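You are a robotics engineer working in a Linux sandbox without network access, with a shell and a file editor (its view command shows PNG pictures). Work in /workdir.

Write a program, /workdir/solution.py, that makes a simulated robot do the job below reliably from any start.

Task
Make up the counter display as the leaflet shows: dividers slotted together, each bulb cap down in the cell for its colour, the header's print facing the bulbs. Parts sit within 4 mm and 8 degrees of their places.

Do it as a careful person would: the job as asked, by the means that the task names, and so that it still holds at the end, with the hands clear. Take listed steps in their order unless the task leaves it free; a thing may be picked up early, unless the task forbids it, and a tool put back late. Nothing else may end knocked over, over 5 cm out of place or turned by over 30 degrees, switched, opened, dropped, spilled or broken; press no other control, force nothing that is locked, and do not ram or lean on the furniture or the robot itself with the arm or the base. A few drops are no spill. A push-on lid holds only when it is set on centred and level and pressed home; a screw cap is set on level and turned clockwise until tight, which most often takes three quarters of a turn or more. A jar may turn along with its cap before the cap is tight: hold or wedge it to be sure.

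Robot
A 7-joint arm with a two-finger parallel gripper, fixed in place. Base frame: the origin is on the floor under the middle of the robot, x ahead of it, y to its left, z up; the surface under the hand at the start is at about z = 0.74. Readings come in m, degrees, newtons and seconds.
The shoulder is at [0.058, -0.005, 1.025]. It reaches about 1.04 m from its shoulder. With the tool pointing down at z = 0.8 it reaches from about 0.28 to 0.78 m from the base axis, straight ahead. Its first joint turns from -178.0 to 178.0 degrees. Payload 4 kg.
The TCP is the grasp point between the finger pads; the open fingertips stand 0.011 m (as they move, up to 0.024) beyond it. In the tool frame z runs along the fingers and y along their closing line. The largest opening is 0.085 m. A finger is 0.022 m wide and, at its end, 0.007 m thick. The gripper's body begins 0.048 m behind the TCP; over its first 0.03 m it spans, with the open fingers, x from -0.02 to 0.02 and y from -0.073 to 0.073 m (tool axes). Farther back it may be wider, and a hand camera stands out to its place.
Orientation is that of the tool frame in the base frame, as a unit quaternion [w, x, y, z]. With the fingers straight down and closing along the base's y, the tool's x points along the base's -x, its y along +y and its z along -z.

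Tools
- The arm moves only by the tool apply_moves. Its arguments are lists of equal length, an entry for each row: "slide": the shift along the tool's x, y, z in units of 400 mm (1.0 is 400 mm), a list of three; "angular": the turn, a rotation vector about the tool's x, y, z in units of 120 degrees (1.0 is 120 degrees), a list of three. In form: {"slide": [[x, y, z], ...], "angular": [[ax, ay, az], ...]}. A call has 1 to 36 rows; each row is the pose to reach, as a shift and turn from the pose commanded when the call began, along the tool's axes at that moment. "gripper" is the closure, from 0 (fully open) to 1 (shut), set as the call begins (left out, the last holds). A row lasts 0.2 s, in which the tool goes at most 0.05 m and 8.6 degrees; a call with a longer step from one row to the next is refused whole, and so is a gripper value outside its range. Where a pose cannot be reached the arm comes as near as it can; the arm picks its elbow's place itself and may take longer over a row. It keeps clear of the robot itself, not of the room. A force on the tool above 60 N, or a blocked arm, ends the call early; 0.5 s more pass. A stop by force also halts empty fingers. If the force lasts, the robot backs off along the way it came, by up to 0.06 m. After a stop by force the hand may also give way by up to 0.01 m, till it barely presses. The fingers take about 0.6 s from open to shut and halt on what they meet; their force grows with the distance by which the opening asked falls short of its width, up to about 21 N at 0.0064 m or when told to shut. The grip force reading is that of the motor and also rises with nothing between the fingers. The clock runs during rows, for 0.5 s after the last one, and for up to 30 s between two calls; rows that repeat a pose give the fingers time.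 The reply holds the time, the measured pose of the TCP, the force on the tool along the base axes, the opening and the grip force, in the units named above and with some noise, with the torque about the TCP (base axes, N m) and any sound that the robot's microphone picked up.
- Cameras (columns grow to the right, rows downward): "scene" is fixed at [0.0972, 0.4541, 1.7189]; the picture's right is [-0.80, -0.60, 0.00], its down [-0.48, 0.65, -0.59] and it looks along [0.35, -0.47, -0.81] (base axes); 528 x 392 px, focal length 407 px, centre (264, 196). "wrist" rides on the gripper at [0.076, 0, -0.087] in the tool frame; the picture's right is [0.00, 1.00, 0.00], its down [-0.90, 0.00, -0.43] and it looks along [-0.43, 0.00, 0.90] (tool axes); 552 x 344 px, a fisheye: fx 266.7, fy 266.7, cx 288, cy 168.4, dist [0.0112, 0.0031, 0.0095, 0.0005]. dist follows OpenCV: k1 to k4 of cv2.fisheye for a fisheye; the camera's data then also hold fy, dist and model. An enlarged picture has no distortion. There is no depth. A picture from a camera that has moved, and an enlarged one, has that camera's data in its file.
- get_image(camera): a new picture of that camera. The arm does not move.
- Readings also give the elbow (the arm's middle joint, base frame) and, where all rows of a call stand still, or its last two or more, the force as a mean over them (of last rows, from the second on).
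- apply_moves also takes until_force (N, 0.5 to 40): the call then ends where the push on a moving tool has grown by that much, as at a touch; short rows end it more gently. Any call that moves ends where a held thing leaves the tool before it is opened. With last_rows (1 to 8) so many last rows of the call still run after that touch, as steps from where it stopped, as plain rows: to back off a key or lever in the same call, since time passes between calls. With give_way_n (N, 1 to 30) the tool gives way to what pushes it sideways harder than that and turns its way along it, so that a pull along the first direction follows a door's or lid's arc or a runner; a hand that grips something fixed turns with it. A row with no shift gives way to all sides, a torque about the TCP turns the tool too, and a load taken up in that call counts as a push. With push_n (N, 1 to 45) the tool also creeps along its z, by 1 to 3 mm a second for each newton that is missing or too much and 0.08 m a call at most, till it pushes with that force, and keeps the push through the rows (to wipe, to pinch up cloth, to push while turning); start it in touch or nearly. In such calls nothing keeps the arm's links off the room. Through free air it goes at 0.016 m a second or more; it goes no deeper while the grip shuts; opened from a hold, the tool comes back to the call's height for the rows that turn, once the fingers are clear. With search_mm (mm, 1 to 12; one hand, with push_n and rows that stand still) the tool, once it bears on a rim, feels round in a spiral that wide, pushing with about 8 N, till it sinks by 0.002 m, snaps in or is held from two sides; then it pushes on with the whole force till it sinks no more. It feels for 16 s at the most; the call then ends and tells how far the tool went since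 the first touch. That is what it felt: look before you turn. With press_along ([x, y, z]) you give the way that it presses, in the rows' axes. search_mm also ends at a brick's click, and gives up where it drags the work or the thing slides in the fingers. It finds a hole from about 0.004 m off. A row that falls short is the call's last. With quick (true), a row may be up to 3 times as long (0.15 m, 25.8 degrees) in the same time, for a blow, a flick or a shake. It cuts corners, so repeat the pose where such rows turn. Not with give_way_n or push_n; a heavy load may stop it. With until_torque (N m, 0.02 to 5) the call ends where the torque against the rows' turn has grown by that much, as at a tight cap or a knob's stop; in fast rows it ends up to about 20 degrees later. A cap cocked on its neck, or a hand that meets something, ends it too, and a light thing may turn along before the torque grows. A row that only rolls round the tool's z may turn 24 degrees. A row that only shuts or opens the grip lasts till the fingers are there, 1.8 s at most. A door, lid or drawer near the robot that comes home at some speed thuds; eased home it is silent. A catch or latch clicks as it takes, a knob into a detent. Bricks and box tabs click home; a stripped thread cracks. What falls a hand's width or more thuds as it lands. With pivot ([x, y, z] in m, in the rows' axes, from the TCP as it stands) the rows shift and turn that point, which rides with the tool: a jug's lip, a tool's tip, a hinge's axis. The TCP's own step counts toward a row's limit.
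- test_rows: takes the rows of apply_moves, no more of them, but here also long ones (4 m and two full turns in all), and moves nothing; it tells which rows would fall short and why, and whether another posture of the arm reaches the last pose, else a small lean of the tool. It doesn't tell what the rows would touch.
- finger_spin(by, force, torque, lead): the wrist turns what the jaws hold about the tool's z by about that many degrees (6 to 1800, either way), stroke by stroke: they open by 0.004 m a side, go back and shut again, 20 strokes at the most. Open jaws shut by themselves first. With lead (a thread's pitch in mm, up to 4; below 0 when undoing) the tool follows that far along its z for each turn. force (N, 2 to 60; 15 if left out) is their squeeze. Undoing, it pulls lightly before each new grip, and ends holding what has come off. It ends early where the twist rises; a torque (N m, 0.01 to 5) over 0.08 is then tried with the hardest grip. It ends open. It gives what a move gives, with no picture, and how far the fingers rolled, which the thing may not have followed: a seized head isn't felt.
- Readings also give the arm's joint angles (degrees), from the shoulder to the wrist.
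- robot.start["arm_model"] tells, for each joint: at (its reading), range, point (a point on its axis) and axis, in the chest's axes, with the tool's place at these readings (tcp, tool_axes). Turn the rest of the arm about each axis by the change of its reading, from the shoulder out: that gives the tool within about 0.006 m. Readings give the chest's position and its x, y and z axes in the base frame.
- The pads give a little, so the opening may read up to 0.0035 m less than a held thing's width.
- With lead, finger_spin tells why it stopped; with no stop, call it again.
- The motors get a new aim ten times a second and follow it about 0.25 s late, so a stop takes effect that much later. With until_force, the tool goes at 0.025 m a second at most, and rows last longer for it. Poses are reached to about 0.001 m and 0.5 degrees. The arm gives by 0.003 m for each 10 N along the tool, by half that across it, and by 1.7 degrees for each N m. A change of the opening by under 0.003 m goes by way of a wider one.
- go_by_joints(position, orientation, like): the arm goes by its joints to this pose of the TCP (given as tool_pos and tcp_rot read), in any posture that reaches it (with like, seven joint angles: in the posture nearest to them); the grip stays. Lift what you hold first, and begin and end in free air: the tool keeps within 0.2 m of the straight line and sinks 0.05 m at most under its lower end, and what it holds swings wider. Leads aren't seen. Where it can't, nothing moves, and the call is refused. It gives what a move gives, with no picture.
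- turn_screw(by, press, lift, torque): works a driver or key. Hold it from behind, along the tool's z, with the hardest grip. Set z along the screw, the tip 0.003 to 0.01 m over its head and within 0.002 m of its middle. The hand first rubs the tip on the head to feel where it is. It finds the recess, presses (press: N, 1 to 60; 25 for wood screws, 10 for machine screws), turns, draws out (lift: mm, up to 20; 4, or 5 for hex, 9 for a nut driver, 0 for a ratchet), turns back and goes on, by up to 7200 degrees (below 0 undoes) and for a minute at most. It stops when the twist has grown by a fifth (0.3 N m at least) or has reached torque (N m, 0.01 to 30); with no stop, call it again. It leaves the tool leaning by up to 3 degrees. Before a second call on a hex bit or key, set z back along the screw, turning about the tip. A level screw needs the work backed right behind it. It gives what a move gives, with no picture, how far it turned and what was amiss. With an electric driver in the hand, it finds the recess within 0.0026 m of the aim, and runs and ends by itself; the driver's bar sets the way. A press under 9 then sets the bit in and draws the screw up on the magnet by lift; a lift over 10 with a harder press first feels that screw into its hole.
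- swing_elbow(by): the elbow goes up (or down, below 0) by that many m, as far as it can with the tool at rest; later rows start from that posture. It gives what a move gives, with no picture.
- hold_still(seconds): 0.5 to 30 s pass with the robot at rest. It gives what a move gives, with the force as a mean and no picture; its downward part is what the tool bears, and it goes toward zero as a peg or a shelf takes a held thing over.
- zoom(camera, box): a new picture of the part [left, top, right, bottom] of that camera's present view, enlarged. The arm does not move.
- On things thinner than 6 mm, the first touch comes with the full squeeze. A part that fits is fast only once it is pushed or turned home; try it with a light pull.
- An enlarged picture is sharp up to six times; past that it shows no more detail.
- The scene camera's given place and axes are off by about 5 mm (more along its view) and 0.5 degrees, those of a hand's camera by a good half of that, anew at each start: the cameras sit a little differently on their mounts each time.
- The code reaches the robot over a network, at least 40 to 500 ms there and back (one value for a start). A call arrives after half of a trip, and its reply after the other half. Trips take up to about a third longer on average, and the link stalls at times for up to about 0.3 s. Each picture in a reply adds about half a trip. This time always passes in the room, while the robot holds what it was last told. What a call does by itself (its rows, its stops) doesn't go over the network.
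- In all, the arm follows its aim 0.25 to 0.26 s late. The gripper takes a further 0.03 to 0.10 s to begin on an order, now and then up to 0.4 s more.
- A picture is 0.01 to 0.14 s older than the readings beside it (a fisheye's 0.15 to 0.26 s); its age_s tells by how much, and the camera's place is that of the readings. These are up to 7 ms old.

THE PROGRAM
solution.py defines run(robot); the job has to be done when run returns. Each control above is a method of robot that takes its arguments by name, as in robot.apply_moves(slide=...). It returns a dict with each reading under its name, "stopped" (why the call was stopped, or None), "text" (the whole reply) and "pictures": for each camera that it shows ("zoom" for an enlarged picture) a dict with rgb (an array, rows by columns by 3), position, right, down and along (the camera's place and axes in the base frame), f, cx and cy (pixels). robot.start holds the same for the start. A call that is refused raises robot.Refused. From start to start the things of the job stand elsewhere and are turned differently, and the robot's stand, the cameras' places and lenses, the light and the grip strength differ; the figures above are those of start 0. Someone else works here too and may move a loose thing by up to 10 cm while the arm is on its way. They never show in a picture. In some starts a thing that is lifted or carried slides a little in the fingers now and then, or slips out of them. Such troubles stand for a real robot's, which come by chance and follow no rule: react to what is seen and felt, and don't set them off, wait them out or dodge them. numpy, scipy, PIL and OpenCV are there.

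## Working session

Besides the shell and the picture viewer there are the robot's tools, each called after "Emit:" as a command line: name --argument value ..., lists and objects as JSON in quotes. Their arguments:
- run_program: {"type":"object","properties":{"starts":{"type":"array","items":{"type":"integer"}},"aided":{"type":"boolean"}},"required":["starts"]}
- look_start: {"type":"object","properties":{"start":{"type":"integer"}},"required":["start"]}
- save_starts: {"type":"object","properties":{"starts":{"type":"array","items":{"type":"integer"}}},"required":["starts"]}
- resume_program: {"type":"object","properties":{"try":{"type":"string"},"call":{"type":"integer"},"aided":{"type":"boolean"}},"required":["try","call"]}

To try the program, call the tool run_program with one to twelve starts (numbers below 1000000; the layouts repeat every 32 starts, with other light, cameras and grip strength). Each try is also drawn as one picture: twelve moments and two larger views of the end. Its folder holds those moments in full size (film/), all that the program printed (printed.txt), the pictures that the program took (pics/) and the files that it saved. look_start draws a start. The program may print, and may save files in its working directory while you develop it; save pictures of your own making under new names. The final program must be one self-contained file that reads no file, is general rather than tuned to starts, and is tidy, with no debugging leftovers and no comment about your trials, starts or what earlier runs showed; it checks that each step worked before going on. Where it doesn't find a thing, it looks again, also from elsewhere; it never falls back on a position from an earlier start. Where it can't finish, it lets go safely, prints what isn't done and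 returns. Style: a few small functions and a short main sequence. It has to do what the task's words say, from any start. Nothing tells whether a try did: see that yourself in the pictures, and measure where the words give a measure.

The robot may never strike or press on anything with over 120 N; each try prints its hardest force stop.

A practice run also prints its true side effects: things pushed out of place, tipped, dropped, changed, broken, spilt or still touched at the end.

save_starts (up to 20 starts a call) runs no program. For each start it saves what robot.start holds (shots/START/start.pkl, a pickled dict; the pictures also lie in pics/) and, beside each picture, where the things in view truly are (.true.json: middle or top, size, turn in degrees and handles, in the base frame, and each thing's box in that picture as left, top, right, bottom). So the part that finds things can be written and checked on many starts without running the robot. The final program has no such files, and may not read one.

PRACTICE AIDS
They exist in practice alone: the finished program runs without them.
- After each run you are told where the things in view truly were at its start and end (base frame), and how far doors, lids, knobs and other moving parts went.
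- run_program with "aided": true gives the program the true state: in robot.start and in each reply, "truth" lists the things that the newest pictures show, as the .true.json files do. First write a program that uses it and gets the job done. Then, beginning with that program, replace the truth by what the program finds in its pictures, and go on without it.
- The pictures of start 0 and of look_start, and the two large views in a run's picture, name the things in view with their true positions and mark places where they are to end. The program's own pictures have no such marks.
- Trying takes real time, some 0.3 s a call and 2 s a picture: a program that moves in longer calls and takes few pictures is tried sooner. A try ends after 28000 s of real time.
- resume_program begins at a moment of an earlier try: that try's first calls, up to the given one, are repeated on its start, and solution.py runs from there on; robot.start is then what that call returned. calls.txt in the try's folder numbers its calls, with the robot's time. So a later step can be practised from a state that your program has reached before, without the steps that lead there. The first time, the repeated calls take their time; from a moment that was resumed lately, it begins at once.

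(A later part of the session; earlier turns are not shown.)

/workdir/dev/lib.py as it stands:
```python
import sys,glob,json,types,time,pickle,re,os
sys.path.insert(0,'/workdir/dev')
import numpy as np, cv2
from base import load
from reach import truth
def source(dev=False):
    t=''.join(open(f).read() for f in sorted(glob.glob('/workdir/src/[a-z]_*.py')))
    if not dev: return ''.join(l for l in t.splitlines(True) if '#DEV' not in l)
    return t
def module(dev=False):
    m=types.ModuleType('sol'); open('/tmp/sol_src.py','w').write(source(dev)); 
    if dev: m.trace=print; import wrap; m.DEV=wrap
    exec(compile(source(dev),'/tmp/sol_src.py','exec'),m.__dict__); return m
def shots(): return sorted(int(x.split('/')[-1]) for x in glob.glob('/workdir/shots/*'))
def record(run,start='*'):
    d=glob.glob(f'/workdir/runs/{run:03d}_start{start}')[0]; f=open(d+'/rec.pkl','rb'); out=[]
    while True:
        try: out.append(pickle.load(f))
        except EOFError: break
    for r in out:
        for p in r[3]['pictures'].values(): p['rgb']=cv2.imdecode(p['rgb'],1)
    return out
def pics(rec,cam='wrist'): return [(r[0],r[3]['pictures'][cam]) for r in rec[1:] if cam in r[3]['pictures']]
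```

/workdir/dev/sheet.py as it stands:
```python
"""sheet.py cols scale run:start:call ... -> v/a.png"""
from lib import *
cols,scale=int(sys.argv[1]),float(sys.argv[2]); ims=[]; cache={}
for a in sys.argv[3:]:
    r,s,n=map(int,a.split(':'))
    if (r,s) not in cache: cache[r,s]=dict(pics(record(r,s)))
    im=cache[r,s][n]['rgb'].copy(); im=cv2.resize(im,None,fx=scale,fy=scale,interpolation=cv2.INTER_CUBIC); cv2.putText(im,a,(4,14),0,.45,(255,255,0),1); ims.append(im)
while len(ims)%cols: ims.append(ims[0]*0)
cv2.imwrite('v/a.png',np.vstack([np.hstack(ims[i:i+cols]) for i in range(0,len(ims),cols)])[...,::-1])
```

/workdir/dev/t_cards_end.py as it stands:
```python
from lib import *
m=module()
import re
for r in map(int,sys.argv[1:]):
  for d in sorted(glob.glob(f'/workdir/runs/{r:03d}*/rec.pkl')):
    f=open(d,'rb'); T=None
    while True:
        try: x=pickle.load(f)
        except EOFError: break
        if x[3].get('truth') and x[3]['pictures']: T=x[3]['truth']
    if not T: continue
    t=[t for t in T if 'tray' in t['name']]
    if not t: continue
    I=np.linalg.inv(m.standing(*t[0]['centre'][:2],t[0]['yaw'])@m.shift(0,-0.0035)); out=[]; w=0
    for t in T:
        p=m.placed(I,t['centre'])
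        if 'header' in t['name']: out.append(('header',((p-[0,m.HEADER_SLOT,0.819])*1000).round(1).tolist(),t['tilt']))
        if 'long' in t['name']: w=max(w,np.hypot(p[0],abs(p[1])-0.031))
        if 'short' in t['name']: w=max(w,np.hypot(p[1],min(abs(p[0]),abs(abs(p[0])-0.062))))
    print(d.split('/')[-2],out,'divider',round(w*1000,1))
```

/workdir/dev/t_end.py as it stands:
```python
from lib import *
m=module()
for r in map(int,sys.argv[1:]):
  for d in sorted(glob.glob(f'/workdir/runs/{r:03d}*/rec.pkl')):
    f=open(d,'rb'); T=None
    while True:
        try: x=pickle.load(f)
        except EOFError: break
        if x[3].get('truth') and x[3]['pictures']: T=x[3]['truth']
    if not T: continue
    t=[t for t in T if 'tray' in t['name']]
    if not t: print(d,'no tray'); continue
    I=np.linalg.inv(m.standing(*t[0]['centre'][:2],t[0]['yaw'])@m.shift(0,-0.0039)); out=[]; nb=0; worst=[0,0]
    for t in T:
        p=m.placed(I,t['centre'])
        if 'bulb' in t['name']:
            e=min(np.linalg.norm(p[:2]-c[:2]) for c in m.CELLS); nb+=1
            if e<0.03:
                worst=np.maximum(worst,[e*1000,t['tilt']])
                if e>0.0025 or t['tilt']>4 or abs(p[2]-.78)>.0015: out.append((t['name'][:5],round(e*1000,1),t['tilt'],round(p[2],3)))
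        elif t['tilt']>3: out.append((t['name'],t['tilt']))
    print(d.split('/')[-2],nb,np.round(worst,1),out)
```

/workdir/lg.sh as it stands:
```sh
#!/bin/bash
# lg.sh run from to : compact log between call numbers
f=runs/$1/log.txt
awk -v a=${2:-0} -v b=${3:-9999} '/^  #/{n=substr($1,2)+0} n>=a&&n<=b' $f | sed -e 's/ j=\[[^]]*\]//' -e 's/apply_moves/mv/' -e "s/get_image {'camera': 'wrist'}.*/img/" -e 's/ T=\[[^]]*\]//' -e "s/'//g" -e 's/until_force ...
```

Emit:
run_program --starts '[178,154,155,156,157,158,159,163,164,165,166,167]' --aided true

```text
start 178: the program ran to its end; ended at 611 s after 326 calls; force stops 0; side effects: none; picture: runs/049_start178/film.png
truly, at the start (base frame, m): display tray middle [0.438, 0.421, 0.769], turned 46.0 degrees; long divider middle [0.217, 0.582, 0.761], turned -41.0 degrees; long divider middle [0.244, 0.613, 0.761], turned -41.0 degrees; short divider middle [0.135, 0.486, 0.761], turned -41.0 degrees; short divider middle [0.162, 0.518, 0.761], turned -41.0 degrees; short divider middle [0.189, 0.55, 0.761], turned -41.0 degrees; header card middle [0.27, 0.644, 0.823], turned -41.0 degrees; yellow party bulb middle [0.676, 0.062, 0.776], turned -101.0 degrees; blue party bulb middle [0.657, 0.378, 0.776], turned 124.0 degrees; green party bulb middle [0.587, 0.029, 0.776], turned -109.0 degrees; red party bulb middle [0.238, 0.297, 0.776], turned -70.0 degrees; blue party bulb middle [0.573, 0.169, 0.78], turned -45.0 degrees; green party bulb middle [0.489, 0.048, 0.776], turned -83.0 degrees; red party bulb middle [0.431, 0.115, 0.776], turned 98.0 degrees; yellow party bulb middle [0.306, 0.254, 0.776], turned 79.0 degrees; green party bulb middle [0.354, 0.198, 0.776], turned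 -139.0 degrees
truly, at the end (base frame, m): display tray middle [0.439, 0.422, 0.769], turned 46.0 degrees; long divider middle [0.419, 0.441, 0.775], turned -134.0 degrees; long divider middle [0.463, 0.398, 0.775], turned -134.0 degrees; short divider middle [0.484, 0.464, 0.775], turned -45.0 degrees; short divider middle [0.441, 0.42, 0.775], turned -45.0 degrees; short divider middle [0.398, 0.375, 0.775], turned -44.0 degrees; header card middle [0.368, 0.487, 0.819], turned 46.0 degrees; yellow party bulb middle [0.422, 0.309, 0.78], turned -70.0 degrees; blue party bulb middle [0.461, 0.53, 0.78], turned 141.0 degrees; green party bulb middle [0.507, 0.398, 0.78], turned -78.0 degrees; red party bulb middle [0.374, 0.44, 0.78], turned -84.0 degrees; blue party bulb middle [0.466, 0.354, 0.78], turned -28.0 degrees; green party bulb middle [0.42, 0.397, 0.78], turned -52.0 degrees; red party bulb middle [0.551, 0.444, 0.78], turned 114.0 degrees; yellow party bulb middle [0.418, 0.484, 0.78], turned 81.0 degrees; green party bulb middle [0.332, 0.394, 0.78], turned -108.0 degrees
calls 326 real s 583

start 154: the program ran to its end; ended at 635 s after 327 calls; force stops 0; side effects: none; picture: runs/049_start154/film.png
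truly, at the start (base frame, m): display tray middle [0.387, 0.393, 0.769], turned 135.0 degrees; long divider middle [0.224, 0.657, 0.761], turned -19.0 degrees; long divider middle [0.238, 0.697, 0.761], turned -19.0 degrees; short divider middle [0.183, 0.538, 0.761], turned -19.0 degrees; short divider middle [0.196, 0.578, 0.761], turned -19.0 degrees; short divider middle [0.21, 0.618, 0.761], turned -19.0 degrees; header card middle [0.251, 0.734, 0.823], turned -19.0 degrees; yellow party bulb middle [0.661, 0.449, 0.776], turned -130.0 degrees; blue party bulb middle [0.469, 0.102, 0.776], turned 177.0 degrees; green party bulb middle [0.732, 0.169, 0.78], turned -45.0 degrees; red party bulb middle [0.791, 0.264, 0.776], turned 24.0 degrees; blue party bulb middle [0.393, 0.143, 0.776], turned -64.0 degrees; green party bulb middle [0.568, 0.042, 0.776], turned -16.0 degrees; red party bulb middle [0.526, 0.552, 0.776], turned -51.0 degrees; yellow party bulb middle [0.735, 0.332, 0.776], turned -147.0 degrees; green party bulb middle [0.644, 0.082, 0.78], turned -45.0 degrees
truly, at the end (base frame, m): display tray middle [0.385, 0.393, 0.769], turned 135.0 degrees; long divider middle [0.366, 0.374, 0.775], turned -45.0 degrees; long divider middle [0.41, 0.418, 0.775], turned -45.0 degrees; short divider middle [0.345, 0.44, 0.775], turned 45.0 degrees; short divider middle [0.388, 0.395, 0.775], turned -135.0 degrees; short divider middle [0.432, 0.352, 0.775], turned -135.0 degrees; header card middle [0.316, 0.327, 0.819], turned 135.0 degrees; yellow party bulb middle [0.322, 0.374, 0.78], turned -131.0 degrees; blue party bulb middle [0.454, 0.33, 0.78], turned -139.0 degrees; green party bulb middle [0.41, 0.462, 0.78], turned -15.0 degrees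; red party bulb middle [0.366, 0.506, 0.78], turned 24.0 degrees; blue party bulb middle [0.278, 0.418, 0.78], turned -19.0 degrees; green party bulb middle [0.41, 0.287, 0.78], turned 13.0 degrees; red party bulb middle [0.366, 0.331, 0.78], turned -51.0 degrees; yellow party bulb middle [0.323, 0.462, 0.78], turned -147.0 degrees; green party bulb middle [0.41, 0.374, 0.78], turned -15.0 degrees
calls 327 real s 616

start 155: the program ran to its end; ended at 613 s after 312 calls; force stops 0; side effects: none; picture: runs/049_start155/film.png
truly, at the start (base frame, m): display tray middle [0.263, 0.509, 0.769], turned 45.0 degrees; long divider middle [0.054, 0.736, 0.761], turned -58.0 degrees; long divider middle [0.09, 0.758, 0.761], turned -58.0 degrees; short divider middle [-0.053, 0.67, 0.761], turned -58.0 degrees; short divider middle [-0.017, 0.692, 0.761], turned -58.0 degrees; short divider middle [0.019, 0.714, 0.761], turned -58.0 degrees; header card middle [0.124, 0.778, 0.823], turned -58.0 degrees; yellow party bulb middle [0.631, 0.09, 0.776], turned 81.0 degrees; blue party bulb middle [0.493, 0.035, 0.776], turned -35.0 degrees; green party bulb middle [0.729, 0.224, 0.776], turned -161.0 degrees; red party bulb middle [0.375, 0.394, 0.776], turned -90.0 degrees; blue party bulb middle [0.546, 0.412, 0.776], turned -43.0 degrees; green party bulb middle [0.306, 0.334, 0.776], turned 32.0 degrees; red party bulb middle [0.416, 0.122, 0.776], turned -99.0 degrees; yellow party bulb middle [0.638, 0.373, 0.776], turned -5.0 degrees; green party bulb middle [0.503, 0.152, 0.78], turned -45.0 degrees
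truly, at the end (base frame, m): display tray middle [0.263, 0.51, 0.769], turned 45.0 degrees; long divider middle [0.242, 0.529, 0.775], turned 45.0 degrees; long divider middle [0.287, 0.486, 0.775], turned -135.0 degrees; short divider middle [0.309, 0.552, 0.775], turned -44.0 degrees; short divider middle [0.265, 0.508, 0.775], turned -45.0 degrees; short divider middle [0.221, 0.464, 0.775], turned -44.0 degrees; header card middle [0.194, 0.579, 0.819], turned 45.0 degrees; yellow party bulb middle [0.243, 0.398, 0.78], turned 141.0 degrees; blue party bulb middle [0.287, 0.443, 0.78], turned 24.0 degrees; green party bulb middle [0.331, 0.486, 0.78], turned -116.0 degrees; red party bulb middle [0.199, 0.53, 0.78], turned -60.0 degrees; blue party bulb middle [0.199, 0.443, 0.78], turned 2.0 degrees; green party bulb middle [0.156, 0.485, 0.78], turned 46.0 degrees; red party bulb middle [0.375, 0.53, 0.78], turned -53.0 degrees; yellow party bulb middle [0.331, 0.574, 0.78], turned 40.0 degrees; green party bulb middle [0.243, 0.486, 0.78], turned 15.0 degrees
calls 312 real s 583

start 156: the program ran to its end; ended at 594 s after 325 calls; force stops 0; side effects: none; picture: runs/049_start156/film.png
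truly, at the start (base frame, m): display tray middle [0.421, 0.457, 0.769], turned -131.0 degrees; long divider middle [0.222, 0.631, 0.761], turned -43.0 degrees; long divider middle [0.251, 0.662, 0.761], turned -43.0 degrees; short divider middle [0.136, 0.539, 0.761], turned -43.0 degrees; short divider middle [0.165, 0.57, 0.761], turned -43.0 degrees; short divider middle [0.194, 0.6, 0.761], turned -43.0 degrees; header card middle [0.278, 0.691, 0.823], turned -43.0 degrees; yellow party bulb middle [0.549, 0.356, 0.776], turned 103.0 degrees; blue party bulb middle [0.451, 0.136, 0.776], turned 92.0 degrees; green party bulb middle [0.717, 0.338, 0.776], turned 46.0 degrees; red party bulb middle [0.621, 0.404, 0.776], turned 130.0 degrees; blue party bulb middle [0.594, 0.007, 0.776], turned 174.0 degrees; green party bulb middle [0.688, 0.125, 0.78], turned -45.0 degrees; red party bulb middle [0.528, 0.064, 0.776], turned 19.0 degrees; yellow party bulb middle [0.865, 0.174, 0.776], turned 119.0 degrees; green party bulb middle [0.78, 0.275, 0.776], turned 97.0 degrees
truly, at the end (base frame, m): display tray middle [0.419, 0.452, 0.769], turned -131.0 degrees; long divider middle [0.44, 0.435, 0.775], turned -131.0 degrees; long divider middle [0.393, 0.475, 0.775], turned -131.0 degrees; short divider middle [0.376, 0.408, 0.775], turned -40.0 degrees; short divider middle [0.417, 0.455, 0.775], turned -40.0 degrees; short divider middle [0.457, 0.502, 0.775], turned -40.0 degrees; header card middle [0.493, 0.39, 0.819], turned -131.0 degrees; yellow party bulb middle [0.443, 0.39, 0.78], turned 122.0 degrees; blue party bulb middle [0.402, 0.343, 0.78], turned 126.0 degrees; green party bulb middle [0.525, 0.484, 0.78], turned 64.0 degrees; red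 party bulb middle [0.485, 0.437, 0.78], turned 150.0 degrees; blue party bulb middle [0.478, 0.525, 0.78], turned -121.0 degrees; green party bulb middle [0.349, 0.472, 0.78], turned 4.0 degrees; red party bulb middle [0.309, 0.425, 0.78], turned 83.0 degrees; yellow party bulb middle [0.431, 0.566, 0.78], turned -177.0 degrees; green party bulb middle [0.437, 0.477, 0.78], turned 146.0 degrees
calls 325 real s 585

start 157: the program ran to its end; ended at 645 s after 355 calls; force stops 0; side effects: none; picture: runs/049_start157/film.png
truly, at the start (base frame, m): display tray middle [0.374, 0.374, 0.769], turned -45.0 degrees; long divider middle [0.225, 0.633, 0.761], turned -59.0 degrees; long divider middle [0.261, 0.654, 0.761], turned -59.0 degrees; short divider middle [0.116, 0.569, 0.761], turned -59.0 degrees; short divider middle [0.153, 0.59, 0.761], turned -59.0 degrees; short divider middle [0.189, 0.612, 0.761], turned -59.0 degrees; header card middle [0.295, 0.675, 0.823], turned -59.0 degrees; yellow party bulb middle [0.623, 0.255, 0.78], turned -42.0 degrees; blue party bulb middle [0.563, 0.417, 0.776], turned -91.0 degrees; green party bulb middle [0.763, 0.039, 0.776], turned -41.0 degrees; red party bulb middle [0.329, 0.167, 0.776], turned -51.0 degrees; blue party bulb middle [0.766, 0.251, 0.776], turned -119.0 degrees; green party bulb middle [0.698, 0.388, 0.776], turned 105.0 degrees; red party bulb middle [0.458, 0.564, 0.776], turned -156.0 degrees; yellow party bulb middle [0.514, 0.038, 0.776], turned -147.0 degrees; green party bulb middle [0.578, -0.053, 0.776], turned -80.0 degrees
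truly, at the end (base frame, m): display tray middle [0.369, 0.369, 0.769], turned -43.0 degrees; long divider middle [0.388, 0.388, 0.775], turned -43.0 degrees; long divider middle [0.345, 0.343, 0.775], turned -43.0 degrees; short divider middle [0.411, 0.323, 0.775], turned -133.0 degrees; short divider middle [0.367, 0.366, 0.775], turned -134.0 degrees; short divider middle [0.322, 0.409, 0.775], turned -133.0 degrees; header card middle [0.436, 0.438, 0.819], turned -43.0 degrees; yellow party bulb middle [0.434, 0.302, 0.78], turned -25.0 degrees; blue party bulb middle [0.476, 0.347, 0.78], turned -89.0 degrees; green party bulb middle [0.346, 0.299, 0.78], turned -74.0 degrees; red party bulb middle [0.387, 0.433, 0.78], turned -33.0 degrees; blue party bulb middle [0.302, 0.342, 0.78], turned -88.0 degrees; green party bulb middle [0.341, 0.474, 0.78], turned 137.0 degrees; red party bulb middle [0.389, 0.345, 0.78], turned -169.0 degrees; yellow party bulb middle [0.256, 0.385, 0.78], turned -100.0 degrees; green party bulb middle [0.344, 0.387, 0.78], turned -18.0 degrees
calls 355 real s 631

start 158: the program ran to its end; ended at 646 s after 316 calls; force stops 0; side effects: none; picture: runs/049_start158/film.png
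truly, at the start (base frame, m): display tray middle [0.349, 0.519, 0.769], turned -141.0 degrees; long divider middle [0.128, 0.718, 0.761], turned -37.0 degrees; long divider middle [0.153, 0.751, 0.761], turned -37.0 degrees; short divider middle [0.052, 0.618, 0.761], turned -37.0 degrees; short divider middle [0.077, 0.651, 0.761], turned -37.0 degrees; short divider middle [0.103, 0.684, 0.761], turned -37.0 degrees; header card middle [0.177, 0.783, 0.823], turned -37.0 degrees; yellow party bulb middle [0.538, 0.292, 0.78], turned -45.0 degrees; blue party bulb middle [0.242, 0.219, 0.776], turned -107.0 degrees; green party bulb middle [0.688, 0.455, 0.776], turned -29.0 degrees; red party bulb middle [0.494, 0.336, 0.78], turned -45.0 degrees; blue party bulb middle [0.466, 0.044, 0.776], turned -96.0 degrees; green party bulb middle [0.411, 0.102, 0.776], turned -127.0 degrees; red party bulb middle [0.681, 0.147, 0.776], turned 71.0 degrees; yellow party bulb middle [0.206, 0.38, 0.776], turned 136.0 degrees; green party bulb middle [0.62, 0.324, 0.776], turned 28.0 degrees
truly, at the end (base frame, m): display tray middle [0.35, 0.518, 0.769], turned -141.0 degrees; long divider middle [0.368, 0.497, 0.775], turned 39.0 degrees; long divider middle [0.329, 0.545, 0.775], turned -141.0 degrees; short divider middle [0.3, 0.481, 0.775], turned -51.0 degrees; short divider middle [0.348, 0.52, 0.775], turned -51.0 degrees; short divider middle [0.397, 0.559, 0.775], turned -51.0 degrees; header card middle [0.409, 0.442, 0.819], turned -141.0 degrees; yellow party bulb middle [0.276, 0.463, 0.78], turned -22.0 degrees; blue party bulb middle [0.314, 0.414, 0.78], turned -98.0 degrees; green party bulb middle [0.46, 0.531, 0.78], turned -5.0 degrees; red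 party bulb middle [0.412, 0.492, 0.78], turned -51.0 degrees; blue party bulb middle [0.421, 0.58, 0.78], turned -57.0 degrees; green party bulb middle [0.286, 0.55, 0.78], turned -73.0 degrees; red party bulb middle [0.236, 0.511, 0.78], turned 125.0 degrees; yellow party bulb middle [0.363, 0.453, 0.78], turned 115.0 degrees; green party bulb middle [0.373, 0.54, 0.78], turned 51.0 degrees
calls 316 real s 621

start 159: the program ran to its end; ended at 603 s after 316 calls; force stops 0; side effects: none; picture: runs/049_start159/film.png
truly, at the start (base frame, m): display tray middle [0.426, 0.014, 0.769], turned -90.0 degrees; long divider middle [0.447, 0.32, 0.761], turned -108.0 degrees; long divider middle [0.487, 0.308, 0.761], turned -108.0 degrees; short divider middle [0.327, 0.359, 0.761], turned -108.0 degrees; short divider middle [0.367, 0.346, 0.761], turned -108.0 degrees; short divider middle [0.407, 0.333, 0.761], turned -108.0 degrees; header card middle [0.524, 0.295, 0.823], turned -108.0 degrees; yellow party bulb middle [0.536, -0.406, 0.776], turned -116.0 degrees; blue party bulb middle [0.278, -0.103, 0.776], turned -167.0 degrees; green party bulb middle [0.287, -0.444, 0.776], turned 174.0 degrees; red party bulb middle [0.602, 0.034, 0.776], turned -68.0 degrees; blue party bulb middle [0.602, -0.117, 0.776], turned 16.0 degrees; green party bulb middle [0.565, -0.327, 0.776], turned 64.0 degrees; red party bulb middle [0.268, -0.253, 0.776], turned -33.0 degrees; yellow party bulb middle [0.425, -0.274, 0.78], turned -90.0 degrees; green party bulb middle [0.428, -0.491, 0.776], turned -129.0 degrees
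truly, at the end (base frame, m): display tray middle [0.426, 0.014, 0.769], turned -90.0 degrees; long divider middle [0.453, 0.014, 0.775], turned -90.0 degrees; long divider middle [0.391, 0.013, 0.775], turned 90.0 degrees; short divider middle [0.423, -0.049, 0.775], turned 180.0 degrees; short divider middle [0.422, 0.013, 0.775], turned -180.0 degrees; short divider middle [0.422, 0.076, 0.775], turned -179.0 degrees; header card middle [0.522, 0.013, 0.819], turned -90.0 degrees; yellow party bulb middle [0.359, 0.107, 0.78], turned -71.0 degrees; blue party bulb middle [0.484, -0.079, 0.78], turned -151.0 degrees; green party bulb middle [0.36, -0.017, 0.78], turned -125.0 degrees; red party bulb middle [0.484, 0.045, 0.78], turned -67.0 degrees; blue party bulb middle [0.422, 0.107, 0.78], turned 46.0 degrees; green party bulb middle [0.484, 0.108, 0.78], turned 109.0 degrees; red party bulb middle [0.361, -0.079, 0.78], turned -3.0 degrees; yellow party bulb middle [0.485, -0.016, 0.78], turned -45.0 degrees; green party bulb middle [0.422, 0.045, 0.78], turned -69.0 degrees
calls 316 real s 593

start 163: the program ran to its end; ended at 674 s after 358 calls; force stops 0; side effects: none; picture: runs/049_start163/film.png
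truly, at the start (base frame, m): display tray middle [0.447, 0.044, 0.769], turned -7.0 degrees; long divider middle [0.508, 0.342, 0.761], turned -105.0 degrees; long divider middle [0.549, 0.331, 0.761], turned -105.0 degrees; short divider middle [0.387, 0.375, 0.761], turned -105.0 degrees; short divider middle [0.427, 0.364, 0.761], turned -105.0 degrees; short divider middle [0.468, 0.353, 0.761], turned -105.0 degrees; header card middle [0.587, 0.321, 0.823], turned -105.0 degrees; yellow party bulb middle [0.674, -0.347, 0.776], turned -21.0 degrees; blue party bulb middle [0.31, -0.255, 0.776], turned 46.0 degrees; green party bulb middle [0.523, -0.504, 0.776], turned -83.0 degrees; red party bulb middle [0.545, -0.168, 0.776], turned 2.0 degrees; blue party bulb middle [0.632, -0.196, 0.776], turned 166.0 degrees; green party bulb middle [0.419, -0.517, 0.776], turned -169.0 degrees; red party bulb middle [0.657, -0.443, 0.776], turned 70.0 degrees; yellow party bulb middle [0.354, -0.123, 0.776], turned 92.0 degrees; green party bulb middle [0.32, -0.35, 0.776], turned -72.0 degrees
truly, at the end (base frame, m): display tray middle [0.446, 0.045, 0.769], turned -6.0 degrees; long divider middle [0.448, 0.072, 0.775], turned 174.0 degrees; long divider middle [0.441, 0.011, 0.775], turned 174.0 degrees; short divider middle [0.507, 0.035, 0.775], turned -96.0 degrees; short divider middle [0.445, 0.042, 0.775], turned -95.0 degrees; short divider middle [0.383, 0.048, 0.775], turned -95.0 degrees; header card middle [0.456, 0.141, 0.819], turned -6.0 degrees; yellow party bulb middle [0.347, -0.011, 0.78], turned -27.0 degrees; blue party bulb middle [0.409, -0.017, 0.78], turned 100.0 degrees; green party bulb middle [0.47, -0.023, 0.78], turned 85.0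 degrees; red party bulb middle [0.476, 0.038, 0.78], turned 56.0 degrees; blue party bulb middle [0.353, 0.051, 0.78], turned -125.0 degrees; green party bulb middle [0.415, 0.044, 0.78], turned -84.0 degrees; red party bulb middle [0.531, -0.03, 0.78], turned 94.0 degrees; yellow party bulb middle [0.484, 0.1, 0.78], turned 161.0 degrees; green party bulb middle [0.36, 0.113, 0.78], turned 27.0 degrees
calls 358 real s 646

start 164: the program ran to its end; ended at 685 s after 351 calls; force stops 0; side effects: none; picture: runs/049_start164/film.png
truly, at the start (base frame, m): display tray middle [0.335, 0.365, 0.769], turned -36.0 degrees; long divider middle [0.136, 0.588, 0.761], turned -57.0 degrees; long divider middle [0.171, 0.61, 0.761], turned -57.0 degrees; short divider middle [0.03, 0.52, 0.761], turned -57.0 degrees; short divider middle [0.065, 0.543, 0.761], turned -57.0 degrees; short divider middle [0.1, 0.565, 0.761], turned -57.0 degrees; header card middle [0.205, 0.632, 0.823], turned -57.0 degrees; yellow party bulb middle [0.443, 0.495, 0.776], turned 157.0 degrees; blue party bulb middle [0.352, 0.114, 0.776], turned -96.0 degrees; green party bulb middle [0.83, 0.253, 0.776], turned 73.0 degrees; red party bulb middle [0.677, 0.363, 0.776], turned -154.0 degrees; blue party bulb middle [0.573, 0.457, 0.776], turned 129.0 degrees; green party bulb middle [0.455, 0.081, 0.776], turned -55.0 degrees; red party bulb middle [0.662, -0.068, 0.776], turned -72.0 degrees; yellow party bulb middle [0.549, 0.197, 0.78], turned -46.0 degrees; green party bulb middle [0.551, -0.049, 0.776], turned -47.0 degrees
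truly, at the end (base frame, m): display tray middle [0.337, 0.368, 0.769], turned -36.0 degrees; long divider middle [0.353, 0.39, 0.775], turned -36.0 degrees; long divider middle [0.317, 0.339, 0.775], turned -36.0 degrees; short divider middle [0.385, 0.328, 0.775], turned -125.0 degrees; short divider middle [0.335, 0.365, 0.775], turned -124.0 degrees; short divider middle [0.285, 0.401, 0.775], turned -124.0 degrees; header card middle [0.394, 0.445, 0.819], turned -36.0 degrees; yellow party bulb middle [0.397, 0.397, 0.78], turned 166.0 degrees; blue party bulb middle [0.447, 0.36, 0.78], turned -72.0 degrees; green party bulb middle [0.324, 0.296, 0.78], turned 128.0 degrees; red party bulb middle [0.36, 0.346, 0.78], turned -115.0 degrees; blue party bulb middle [0.26, 0.42, 0.78], turned 154.0 degrees; green party bulb middle [0.296, 0.47, 0.78], turned 13.0 degrees; red party bulb middle [0.374, 0.26, 0.78], turned -33.0 degrees; yellow party bulb middle [0.224, 0.369, 0.78], turned -7.0 degrees; green party bulb middle [0.31, 0.383, 0.78], turned 23.0 degrees
calls 351 real s 667

start 165: the program ran to its end; ended at 659 s after 326 calls; force stops 0; side effects: none; picture: runs/049_start165/film.png
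truly, at the start (base frame, m): display tray middle [0.461, 0.092, 0.769], turned -91.0 degrees; long divider middle [0.537, 0.397, 0.761], turned -87.0 degrees; long divider middle [0.579, 0.399, 0.761], turned -87.0 degrees; short divider middle [0.412, 0.39, 0.761], turned -87.0 degrees; short divider middle [0.454, 0.393, 0.761], turned -87.0 degrees; short divider middle [0.496, 0.395, 0.761], turned -87.0 degrees; header card middle [0.619, 0.401, 0.823], turned -87.0 degrees; yellow party bulb middle [0.745, -0.208, 0.776], turned 79.0 degrees; blue party bulb middle [0.324, -0.352, 0.776], turned 151.0 degrees; green party bulb middle [0.321, -0.251, 0.776], turned -60.0 degrees; red party bulb middle [0.642, 0.128, 0.776], turned 84.0 degrees; blue party bulb middle [0.475, -0.235, 0.78], turned -91.0 degrees; green party bulb middle [0.71, -0.313, 0.776], turned 20.0 degrees; red party bulb middle [0.371, -0.095, 0.776], turned 28.0 degrees; yellow party bulb middle [0.664, 0.0, 0.776], turned 142.0 degrees; green party bulb middle [0.627, -0.245, 0.776], turned 137.0 degrees
truly, at the end (base frame, m): display tray middle [0.462, 0.092, 0.769], turned -91.0 degrees; long divider middle [0.49, 0.092, 0.775], turned -91.0 degrees; long divider middle [0.427, 0.093, 0.775], turned -91.0 degrees; short divider middle [0.457, 0.03, 0.775], turned 179.0 degrees; short divider middle [0.458, 0.092, 0.775], turned 179.0 degrees; short divider middle [0.46, 0.154, 0.775], turned 179.0 degrees; header card middle [0.558, 0.087, 0.819], turned -91.0 degrees; yellow party bulb middle [0.399, 0.186, 0.78], turned 123.0 degrees; blue party bulb middle [0.397, 0.123, 0.78], turned -135.0 degrees; green party bulb middle [0.522, 0.183, 0.78], turned -1.0 degrees;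 red party bulb middle [0.457, 0.061, 0.78], turned 82.0 degrees; blue party bulb middle [0.461, 0.185, 0.78], turned -47.0 degrees; green party bulb middle [0.396, 0.062, 0.78], turned 64.0 degrees; red party bulb middle [0.395, 0.0, 0.78], turned 57.0 degrees; yellow party bulb middle [0.52, 0.06, 0.78], turned 156.0 degrees; green party bulb middle [0.459, 0.123, 0.78], turned -179.0 degrees
calls 326 real s 612

start 166: the program ran to its end; ended at 785 s after 361 calls; force stops 0; side effects: none; picture: runs/049_start166/film.png
truly, at the start (base frame, m): display tray middle [0.271, 0.482, 0.769], turned -47.0 degrees; long divider middle [0.081, 0.699, 0.761], turned -54.0 degrees; long divider middle [0.115, 0.724, 0.761], turned -54.0 degrees; short divider middle [-0.021, 0.625, 0.761], turned -54.0 degrees; short divider middle [0.013, 0.65, 0.761], turned -54.0 degrees; short divider middle [0.047, 0.674, 0.761], turned -54.0 degrees; header card middle [0.147, 0.747, 0.823], turned -54.0 degrees; yellow party bulb middle [0.226, 0.271, 0.776], turned -68.0 degrees; blue party bulb middle [0.466, 0.124, 0.776], turned 138.0 degrees; green party bulb middle [0.527, 0.05, 0.776], turned -175.0 degrees; red party bulb middle [0.546, 0.282, 0.78], turned 177.0 degrees; blue party bulb middle [0.481, 0.54, 0.776], turned -33.0 degrees; green party bulb middle [0.553, 0.46, 0.776], turned -106.0 degrees; red party bulb middle [0.415, 0.328, 0.78], turned -45.0 degrees; yellow party bulb middle [0.711, 0.39, 0.776], turned -151.0 degrees; green party bulb middle [0.359, 0.176, 0.776], turned -90.0 degrees
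truly, at the end (base frame, m): display tray middle [0.272, 0.483, 0.769], turned -47.0 degrees; long divider middle [0.292, 0.503, 0.775], turned -47.0 degrees; long divider middle [0.248, 0.46, 0.775], turned -47.0 degrees; short divider middle [0.312, 0.436, 0.775], turned -136.0 degrees; short divider middle [0.269, 0.481, 0.775], turned -136.0 degrees; short divider middle [0.227, 0.527, 0.775], turned -136.0 degrees; header card middle [0.343, 0.549, 0.819], turned -47.0 degrees; yellow party bulb middle [0.333, 0.414, 0.78], turned -70.0 degrees; blue party bulb middle [0.203, 0.462, 0.78], turned -163.0 degrees; green party bulb middle [0.246, 0.415, 0.78], turned -116.0 degrees; red party bulb middle [0.291, 0.459, 0.78], turned -139.0 degrees; blue party bulb middle [0.379, 0.456, 0.78], turned -34.0 degrees; green party bulb middle [0.251, 0.591, 0.78], turned -78.0 degrees; red party bulb middle [0.293, 0.547, 0.78], turned -31.0 degrees; yellow party bulb middle [0.161, 0.506, 0.78], turned -107.0 degrees; green party bulb middle [0.248, 0.504, 0.78], turned -47.0 degrees
calls 361 real s 705

start 167: the program ran to its end; ended at 228 s after 105 calls; force stops 0; side effects: none; picture: runs/049_start167/film.png
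truly, at the start (base frame, m): display tray middle [0.425, -0.065, 0.769], turned -89.0 degrees; long divider middle [0.525, 0.227, 0.761], turned -80.0 degrees; long divider middle [0.567, 0.234, 0.761], turned -80.0 degrees; short divider middle [0.401, 0.205, 0.761], turned -80.0 degrees; short divider middle [0.443, 0.213, 0.761], turned -80.0 degrees; short divider middle [0.484, 0.22, 0.761], turned -80.0 degrees; header card middle [0.606, 0.241, 0.823], turned -80.0 degrees; yellow party bulb middle [0.548, -0.519, 0.776], turned -36.0 degrees; blue party bulb middle [0.55, -0.403, 0.776], turned 61.0 degrees; green party bulb middle [0.617, -0.22, 0.776], turned -157.0 degrees; red party bulb middle [0.573, 0.016, 0.776], turned -111.0 degrees; blue party bulb middle [0.275, -0.359, 0.776], turned -64.0 degrees; green party bulb middle [0.441, -0.44, 0.78], turned -90.0 degrees; red party bulb middle [0.264, -0.224, 0.776], turned 136.0 degrees; yellow party bulb middle [0.44, -0.316, 0.78], turned -90.0 degrees; green party bulb middle [0.248, -0.134, 0.776], turned 45.0 degrees
truly, at the end (base frame, m): display tray middle [0.424, -0.065, 0.769], turned -89.0 degrees; long divider middle [0.451, -0.064, 0.775], turned -89.0 degrees; long divider middle [0.389, -0.066, 0.775], turned -89.0 degrees; short divider middle [0.404, 0.205, 0.761], turned -80.0 degrees; short divider middle [0.445, 0.212, 0.761], turned -80.0 degrees; short divider middle [0.583, -0.058, 0.787], turned 175.0 degrees; header card middle [0.607, 0.241, 0.823], turned -80.0 degrees; yellow party bulb middle [0.548, -0.519, 0.776], turned -36.0 degrees; blue party bulb middle [0.55, -0.403, 0.776], turned 61.0 degrees; green party bulb middle [0.617, -0.22, 0.776], turned -157.0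 degrees; red party bulb middle [0.573, 0.016, 0.776], turned -111.0 degrees; blue party bulb middle [0.275, -0.359, 0.776], turned -64.0 degrees; green party bulb middle [0.441, -0.44, 0.78], turned -90.0 degrees; red party bulb middle [0.264, -0.224, 0.776], turned 136.0 degrees; yellow party bulb middle [0.44, -0.316, 0.78], turned -90.0 degrees; green party bulb middle [0.248, -0.134, 0.776], turned 45.0 degrees
Not finished: a short divider would not go in. Not in place: 12 x bulb, 1 x header, 3 x short divider
calls 105 real s 223
```

```bash
cd /workdir && python dev/t_end.py 49; python dev/t_cards_end.py 49; grep -h "leaned" runs/049*/log.txt; python dev/ev.py 49 | sed -e 's/#[0-9]* short 1[012]; //g' -e 's/#[0-9]* pressed 0 [0-9]*; //g' -e 's/np.float64//g' | cut -c1-500; ./lg.sh 049_start167 48 105 150
```

```text
049_start154 9 [1.1 0. ] []
049_start155 9 [1.8 0. ] []
049_start156 9 [1.8 0. ] []
049_start157 9 [1.2 0. ] []
049_start158 9 [1.6 0. ] []
049_start159 9 [1.3 0. ] []
049_start163 9 [1.2 0. ] []
049_start164 9 [1. 0.] []
049_start165 9 [1.3 0. ] []
049_start166 9 [1.8 0. ] []
049_start167 9 [0 0] [('short divider', 23)]
049_start178 9 [1.7 0. ] []
049_start154 [('header', [2.1, 0.7, 0.0], 2)] divider 1.5
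049_start155 [('header', [-0.0, 2.8, 0.0], 2)] divider 1.6
049_start156 [('header', [-1.8, 1.8, 0.0], 2)] divider 1.1
049_start157 [('header', [1.9, 1.4, 0.0], 2)] divider 1.5
049_start158 [('header', [2.0, 1.4, 0.0], 2)] divider 1.3
049_start159 [('header', [1.0, 1.3, 0.0], 2)] divider 1.1
049_start163 [('header', [-0.1, 1.8, 0.0], 2)] divider 1.4
049_start164 [('header', [0.9, 1.0, 0.0], 2)] divider 1.1
049_start165 [('header', [3.3, 1.3, 0.0], 2)] divider 0.7
049_start166 [('header', [0.2, 2.2, 0.0], 2)] divider 1.3
049_start167 [('header', [-302.8, 93.6, 4.0], 3)] divider 216.6
049_start178 [('header', [-2.6, 1.5, 0.0], 2)] divider 0.8
   leaned [0.2 5.4 0.8] [2.4 2.3 0.5]
   leaned [0.1 5.4 0.3] [ 1.6 -1.5 -0.3]
   leaned [-0.8  6.6  1.2] [-2.3  1.  -0.3]
   leaned [-0.7  3.8 -1. ] [-1.1 -0.5  0.5]
   leaned [0.9 5.2 0.7] [-1.6  2.   0.1]
   leaned [0.1 5.2 0.5] [-0.2  2.1 -0.2]
   leaned [-1.3  4.2  0.9] [-0.4 -1.6  0.3]
   leaned [-0.6  6.2 -0.3] [-2.1 -1.6 -0.4]
   leaned [3.6 4.8 1. ] [-1.1  1.8  1.2]
   leaned [ 0.1  3.8 -0.3] [-1.7 -1.7  2.2]
   leaned [-3.5  4.8  0.6] [ 2.2 -0.9  0. ]
049_start154 (18 puts): #327 header print 0.3273519
049_start155 (18 puts): #248 pressed 0 -1; #312 header print 0.6899266
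049_start156 (19 puts): #183 short 7; #186 pressed 1 6; #189 slid bulb [-3.1 -0.1  5.1] tilt 7; #192 short 13; #195 pressed 1 3; #211 short 9; #212 pressed 0 -1; #325 header print 0.45568478
049_start157 (19 puts): #0 untangle [128.1, -42.3, 87.1, 97.0, 42.3, 86.8, 135.0]; #113 short 6; #116 pressed 1 5; #119 slid bulb [-1.1 -0.6  5.1] tilt 5; #216 slid bulb [ 0.4 -1.3 -5.3] tilt 1; #285 free spot ((0.0859378229237637), array([0.5397, 0.0076, 0.74  ])) 0.085937984; #295 lying bulb at [0.542 0.008 0.762] cap toward 134; #300 slid bulb [ 1.2  0.6 -1.1] tilt 3; #316 short 4; #355 header print 0.69491297
049_start158 (18 puts): #23 slid divider [-2.8 -0.2  1.1] tilt 0; #201 short 9; #316 header print 0.4991233
049_start159 (18 puts): #214 short 9; #316 header print 0.701527
049_start163 (18 puts): #89 slid divider [-3.4 -0.   0.5] tilt 0; #199 slid bulb [ 0.9 -1.2  0. ] tilt 3; #237 pressed 1 -1; #285 free spot ((0.06707639055004336), array([ 0.334 , -0.4936,  0.74  ])) 0.084968984; #296 lying bulb at [ 0.336 -0.495  0.762] cap toward 111; #305 short 9; #306 pressed 0 -1; #358 header print 0.7335094
049_start164 (18 puts): #39 slid divider [ 0.5 -0.8 -2.7] tilt 1; #86 SLIP p=[0.0216, 0.5327, 0.8178]; #86 card slipped; #103 slid divider [ 0.2  0.3 -3. ] tilt 0; #157 pressed 1 0; #171 slid bulb [-0.1 -1.6 -4.9] tilt 0; #174 short 9; #197 pressed 1 0; #351 header print 0.69539756
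049_start165 (18 puts): #44 short 5; #89 slid divider [ 0.1 -0.3  3. ] tilt 2; #169 slid bulb [-0.2 -1.2 -4.1] tilt 0; #222 pressed 0 -1; #270 slid bulb [ 0.3  0.7 -3.3] tilt 1; #311 header sidestep 1.0; #326 header print 0.7009351
049_start166 (18 puts): #21 card slipped; #65 SLIP p=[0.0397, 0.6873, 0.8177]; #65 card slipped; #71 strip 0.76 [0.034 0.666 0.757] top toward -144 slope 0.2; #73 edge grip off [-0.0001  0.      0.0001]; #80 flipped; #83 untangle [-0.5, 40.9, -62.6, 144.6, 148.9, 18.3, 23.6]; #88 strip 0.87 [0.293 0.428 0.791] top toward 123 slope -0.3; #105 slid divider [ -2.6   1.2 -16.9] tilt 2; #120 slid divider [1.5 0.8 4.4] tilt 7; #122 short 14; #125 pressed 1 5; #361 header print 0.7047082
049_start167 (5 puts): #65 divider not seated; #78 divider not seated; #91 divider not seated; #97 free spot ((0.05068871487059631), array([0.57  , 0.1073, 0.74  ])) 0.054922495; #99 free spot ((0.06031715827497562), array([ 0.5989, -0.0603,  0.74  ])) 0.07
049_start178 (18 puts): #136 short 9; #216 pressed 0 -1; #291 SLIP p=[0.2684, 0.6388, 0.9374]; #291 card slipped; #311 header sidestep -1.0; #326 header print 0.7141298
  #48 img
   tray fit [0.0009 0.0005 0.072 ] [ 19.   0.   0.  19. 104.] [ 19.   0.   0.  21. 105.]
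   card fit [0.     0.2382] 25 28
   seated ends [-0.5  0.6]
  #49 mv {rows: 11} t=109.0 p=[0.482, 0.2403, 0.9637] F=[0.3, -0.3, 0.9] w=0.0131 g=0.1  
  #50 img
   rack [0.73, 0.61, 0.07, 0.06] 0.004472135954999583
GRIP (-0.014, 0, 0, 0, 180) 3.199995335503191
  #51 mv {gripper: 0.776, rows: 18} t=114.2 p=[0.484, 0.2376, 0.97] F=[-0.2, -0.3, 0.1] w=0.019 g=0.0  
  #52 mv {gripper: 0.776, rows: 13} t=117.7 p=[0.4846, 0.2349, 0.8335] F=[0.1, -0.2, 0.6] w=0.019 g=0.1  
  #53 img
   card fit [-0.0004  0.6937] 44 42
   end -1 False -3.0 0.30044842 -0.169709250330925
   TRUE card err mm [ 0.8 -0.5  0. ] yaw -0.8 tilt 0
  #54 mv {uf: 4.0, rows: 10} t=120.9 p=[0.4845, 0.2352, 0.7873] F=[0.7, -0.4, 0.2] w=0.019 g=0.0  
  #55 mv {gripper: 1.0, rows: 1} t=122.0 p=[0.484, 0.2349, 0.7872] F=[-1.7, -0.1, 0.8] w=0.0023 g=33.6  
  #56 mv {rows: 7} t=124.3 p=[0.4838, 0.2357, 0.8175] F=[0.0, 0.3, -0.2] w=0.0023 g=34.3  
  #57 mv {rows: 22} t=129.5 p=[0.4331, -0.0001, 0.8666] F=[-0.1, 0.5, 0.1] w=0.0023 g=34.1  
  #58 img
   tray fit [0.0003 0.0002 0.0917] [  9.  23.   0.  21. 123.] [  9.  23.   0.  21. 125.]
   end -1 True -2.5 0.32912472 0.09740078449249272
   held [ 0.0015 -0.     -0.    ] tray [0.0003 0.0002]
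   TRUE held divider moved in hand mm (tool axes) [-1.3 -0.1 -1.4] left after look [ 0.2 -0.1 -1.4] tilt 0
  #59 mv {uf: 4.0, rows: 8} t=132.3 p=[0.4358, -0.0033, 0.8317] F=[0.6, 0.8, 0.9] w=0.0023 g=34.3  
  #60 mv {rows: 2} t=133.5 p=[0.4352, -0.0024, 0.8319] F=[0.9, 0.0, -0.3] w=0.0023 g=33.8  
  #61 mv {uf: 5.0, rows: 12} t=136.8 p=[0.4339, -0.002, 0.8011] F=[-0.1, -0.3, 1.2] w=0.0023 g=34.6 stopped in row 12: force; the commanded pose now l
   short of seat -0.0008096542303092091
  #62 mv {gripper: 0.847, rows: 1} t=138.1 p=[0.4347, -0.0026, 0.8011] F=[1.1, -0.1, 0.1] w=0.0127 g=0.1  
  #63 mv {rows: 5} t=139.8 p=[0.4356, -0.0027, 0.8515] F=[0.9, -0.1, -0.3] w=0.0127 g=0.1  
  #64 mv {rows: 16} t=143.8 p=[0.4067, -0.0987, 0.8874] F=[-0.1, 0.3, -0.7] w=0.0127 g=0.1  
  #65 img
   tray fit [-0.0004 -0.0004  0.0541] [ 19.  17.  22.  11. 114.] [ 19.  17.  22.  11. 123.]
   card fit [0.0021 1.8751] 5 3
   seated ends None
NOTE divider not seated
  #66 mv {gripper: 0.776, rows: 16} t=148.3 p=[0.4341, -0.0025, 0.8468] F=[0.6, 0.7, -0.2] w=0.0187 g=0.0  
  #67 mv {uf: 4.0, rows: 10} t=151.2 p=[0.4339, -0.0035, 0.8007] F=[-0.4, 0.8, 0.6] w=0.0187 g=0.1  
  #68 mv {gripper: 1.0, rows: 1} t=152.4 p=[0.434, -0.0032, 0.801] F=[0.4, -0.4, 0.0] w=0.0024 g=34.5  
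  #69 mv {rows: 7} t=154.6 p=[0.4329, -0.0025, 0.8322] F=[0.6, 0.8, -0.6] w=0.0024 g=34.2  
  #70 mv {rows: 4} t=156.2 p=[0.4334, -0.0028, 0.8689] F=[1.2, -0.2, -0.2] w=0.0024 g=33.8  
  #71 img
   tray fit [ 0.0001 -0.0002  0.0046] [  8.  23.   0.  21. 123.] [  8.  23.   0.  21. 124.]
   end -1 True -2.5 0.31798577 0.08720272034406668
   held [0.0015 0.     0.    ] tray [ 0.0001 -0.0002]
   TRUE held divider moved in hand mm (tool axes) [-1.5 -0.2 -1.2] left after look [-0.  -0.2 -1.2] tilt 0
  #72 mv {uf: 4.0, rows: 8} t=159.2 p=[0.4349, -0.004, 0.8314] F=[0.0, -0.4, 0.3] w=0.0024 g=33.9  
  #73 mv {rows: 2} t=160.4 p=[0.4351, -0.0022, 0.8318] F=[0.1, -0.7, 0.5] w=0.0024 g=34.6  
  #74 mv {uf: 5.0, rows: 12} t=163.7 p=[0.4346, -0.0028, 0.8009] F=[0.3, -0.7, 0.2] w=0.0024 g=33.5 stopped in row 12: force; the commanded pose now l
   short of seat -0.0011034802499712004
  #75 mv {gripper: 0.847, rows: 1} t=164.8 p=[0.4346, -0.0027, 0.8008] F=[0.1, -0.2, 0.5] w=0.0126 g=0.0  
  #76 mv {rows: 5} t=166.6 p=[0.4352, -0.003, 0.8519] F=[0.6, -0.7, -0.5] w=0.0126 g=0.1  
  #77 mv {rows: 16} t=170.6 p=[0.404, -0.0997, 0.8874] F=[0.8, 0.0, 0.3] w=0.0126 g=0.0  
  #78 img
   tray fit [-0.0006 -0.0006  0.0542] [ 18.  17.  22.  11. 121.] [ 18.  17.  22.  11. 125.]
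   card fit [0.0021 1.1914] 6 4
   seated ends None
NOTE divider not seated
  #79 mv {gripper: 0.776, rows: 16} t=175.3 p=[0.4323, -0.0016, 0.8459] F=[0.6, 0.6, 0.4] w=0.0188 g=0.0  
  #80 mv {uf: 4.0, rows: 10} t=178.1 p=[0.4348, -0.0016, 0.8013] F=[-0.2, -0.7, 0.1] w=0.0188 g=0.0  
  #81 mv {gripper: 1.0, rows: 1} t=179.4 p=[0.4348, -0.0019, 0.8018] F=[0.8, -1.0, 0.4] w=0.0024 g=33.9  
  #82 mv {rows: 7} t=181.7 p=[0.4354, -0.0018, 0.8322] F=[0.0, -0.2, -0.8] w=0.0024 g=34.5  
  #83 mv {rows: 4} t=183.3 p=[0.4348, -0.0017, 0.8689] F=[-0.1, -0.2, -0.3] w=0.0024 g=34.5  
  #84 img
   tray fit [-0.0004 -0.0002  0.0302] [  8.  23.   0.  21. 124.] [  8.  23.   0.  21. 124.]
   end -1 True -2.7 0.35822058 0.06552081555128107
   held [0.0017 0.     0.    ] tray [-0.0004 -0.0002]
   TRUE held divider moved in hand mm (tool axes) [-1.7  0.1 -0.2] left after look [ 0.   0.1 -0.2] tilt 0
  #85 mv {uf: 4.0, rows: 8} t=186.2 p=[0.4342, -0.0025, 0.8323] F=[-0.7, -0.5, 0.8] w=0.0024 g=34.4  
  #86 mv {rows: 2} t=187.3 p=[0.4344, -0.0025, 0.8327] F=[-0.3, 0.8, 0.4] w=0.0024 g=34.2  
  #87 mv {uf: 5.0, rows: 12} t=190.7 p=[0.4348, -0.0026, 0.8017] F=[0.4, -0.9, 0.0] w=0.0024 g=34.0 stopped in row 12: force; the commanded pose now l
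   short of seat -0.0002804571159391589
  #88 mv {gripper: 0.847, rows: 1} t=191.9 p=[0.4348, -0.0026, 0.8018] F=[-0.3, -0.9, 0.0] w=0.0128 g=0.1  
  #89 mv {rows: 5} t=193.7 p=[0.434, -0.0017, 0.8513] F=[0.1, 0.0, 0.6] w=0.0128 g=0.0  
  #90 mv {rows: 16} t=197.7 p=[0.4042, -0.0991, 0.887] F=[1.3, 1.0, -0.2] w=0.0128 g=0.0  
  #91 img
   tray fit [-0.0002 -0.0004  0.0254] [ 18.  17.  22.  11. 120.] [ 18.  17.  22.  11. 126.]
   card fit [0.001  0.8581] 6 4
   seated ends None
NOTE divider not seated
  #92 mv {gripper: 0.776, rows: 16} t=202.2 p=[0.4337, -0.0016, 0.8475] F=[0.0, -0.3, 0.9] w=0.019 g=0.1  
  #93 mv {uf: 4.0, rows: 10} t=204.9 p=[0.4349, -0.0021, 0.8019] F=[0.6, 0.1, -0.3] w=0.019 g=0.1  
  #94 mv {gripper: 1.0, rows: 1} t=206.7 p=[0.4349, -0.0023, 0.8018] F=[0.3, -0.2, -0.6] w=0.0024 g=34.0  
  #95 mv {rows: 7} t=208.9 p=[0.4339, -0.0023, 0.8319] F=[-0.2, -0.3, 0.0] w=0.0024 g=34.3  
  #96 mv {rows: 12} t=212.1 p=[0.5409, -0.0036, 1.0471] F=[0.5, 0.3, -0.2] w=0.0024 g=34.5  
  #97 img
NOTE free spot ((0.05068871487059631), array([0.57  , 0.1073, 0.74  ])) 0.054922495
  #98 mv {rows: 9} t=215.2 p=[0.4949, -0.2089, 1.0472] F=[0.0, 0.4, -0.6] w=0.0024 g=33.9  
  #99 img
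NOTE free spot ((0.06031715827497562), array([ 0.5989, -0.0603,  0.74  ])) 0.07
  #100 mv {rows: 17} t=219.8 p=[0.5971, -0.0601, 0.8491] F=[-0.5, 0.5, -0.2] w=0.0024 g=34.5  
  #101 mv {uf: 6.0, rows: 17} t=221.6 p=[0.5979, -0.0599, 0.8366] F=[-0.4, -0.1, 0.1] w=0.0024 g=34.8 stopped in row 5: force; the commanded pose now 
  #102 mv {gripper: 0.795, rows: 1} t=222.8 p=[0.5982, -0.0599, 0.8369] F=[0.6, -0.8, 0.4] w=0.0181 g=0.0  
  #103 mv {rows: 5} t=224.6 p=[0.5981, -0.0606, 0.8869] F=[0.2, -0.9, 1.1] w=0.0181 g=0.0  
  #104 mv {rows: 9} t=227.3 p=[0.6011, -0.061, 1.0458] F=[1.2, 0.0, 0.4] w=0.0181 g=0.1  
  #105 img
```

```bash
cd /workdir && grep "#5[1-8] \|#6[1-6] " runs/049_start167/log.txt | sed -e 's/F=.*j=/j=/' | cut -c1-170; grep -h -B1 "seated ends" runs/04[4-9]*/log.txt | grep "card fit" | awk '{print $NF, $(NF-1)}' | sort -n | head -30 | tr '\n' ';'; python dev/sheet.py 2 1 49:167:65 49:167:48
```

```text
  #51 apply_moves {'gripper': 0.776, 'rows': 18} t=114.2 p=[0.484, 0.2376, 0.97] j=[-7, 45, -70, 83, 42, 81, -20]  
  #52 apply_moves {'gripper': 0.776, 'rows': 13} t=117.7 p=[0.4846, 0.2349, 0.8335] j=[-8, 62, -74, 94, 63, 74, 22]  
  #53 get_image {'camera': 'wrist'} t=None p=None j=[]  taken
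  #54 apply_moves {'until_force': 4.0, 'rows': 10} t=120.9 p=[0.4845, 0.2352, 0.7873] j=[-8, 66, -71, 96, 67, 70, 20]  
  #55 apply_moves {'gripper': 1.0, 'rows': 1} t=122.0 p=[0.484, 0.2349, 0.7872] j=[-7, 66, -71, 96, 67, 70, 20]  
  #56 apply_moves {'rows': 7} t=124.3 p=[0.4838, 0.2357, 0.8175] j=[-8, 64, -73, 95, 64, 72, 22]  
  #57 apply_moves {'rows': 22} t=129.5 p=[0.4331, -0.0001, 0.8666] j=[-42, 39, -62, 114, 43, 54, -41]  
  #58 get_image {'camera': 'wrist'} t=None p=None j=[]  taken
  #61 apply_moves {'until_force': 5.0, 'rows': 12} t=136.8 p=[0.4339, -0.002, 0.8011] j=[-36, 45, -54, 118, 52, 46, -48] stopped in row 12: the force on the tool changed 
  #62 apply_moves {'gripper': 0.847, 'rows': 1} t=138.1 p=[0.4347, -0.0026, 0.8011] j=[-36, 45, -54, 118, 52, 46, -48]  
  #63 apply_moves {'rows': 5} t=139.8 p=[0.4356, -0.0027, 0.8515] j=[-40, 40, -60, 115, 44, 52, -42]  
  #64 apply_moves {'rows': 16} t=143.8 p=[0.4067, -0.0987, 0.8874] j=[-53, 28, -51, 115, 29, 50, -75]  
  #65 get_image {'camera': 'wrist'} t=None p=None j=[]  taken
  #66 apply_moves {'gripper': 0.776, 'rows': 16} t=148.3 p=[0.4341, -0.0025, 0.8468] j=[-40, 40, -60, 115, 45, 52, -43]  
3 5;4 6;4 6;10 10;11 12;12 13;14 12;14 14;14 15;14 15;15 15;15 15;15 16;15 16;15 17;16 15;17 16;17 18;18 18;19 19;19 20;20 18;20 20;20 20;20 21;21 18;21 19;21 20;21 20;21 21;
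```

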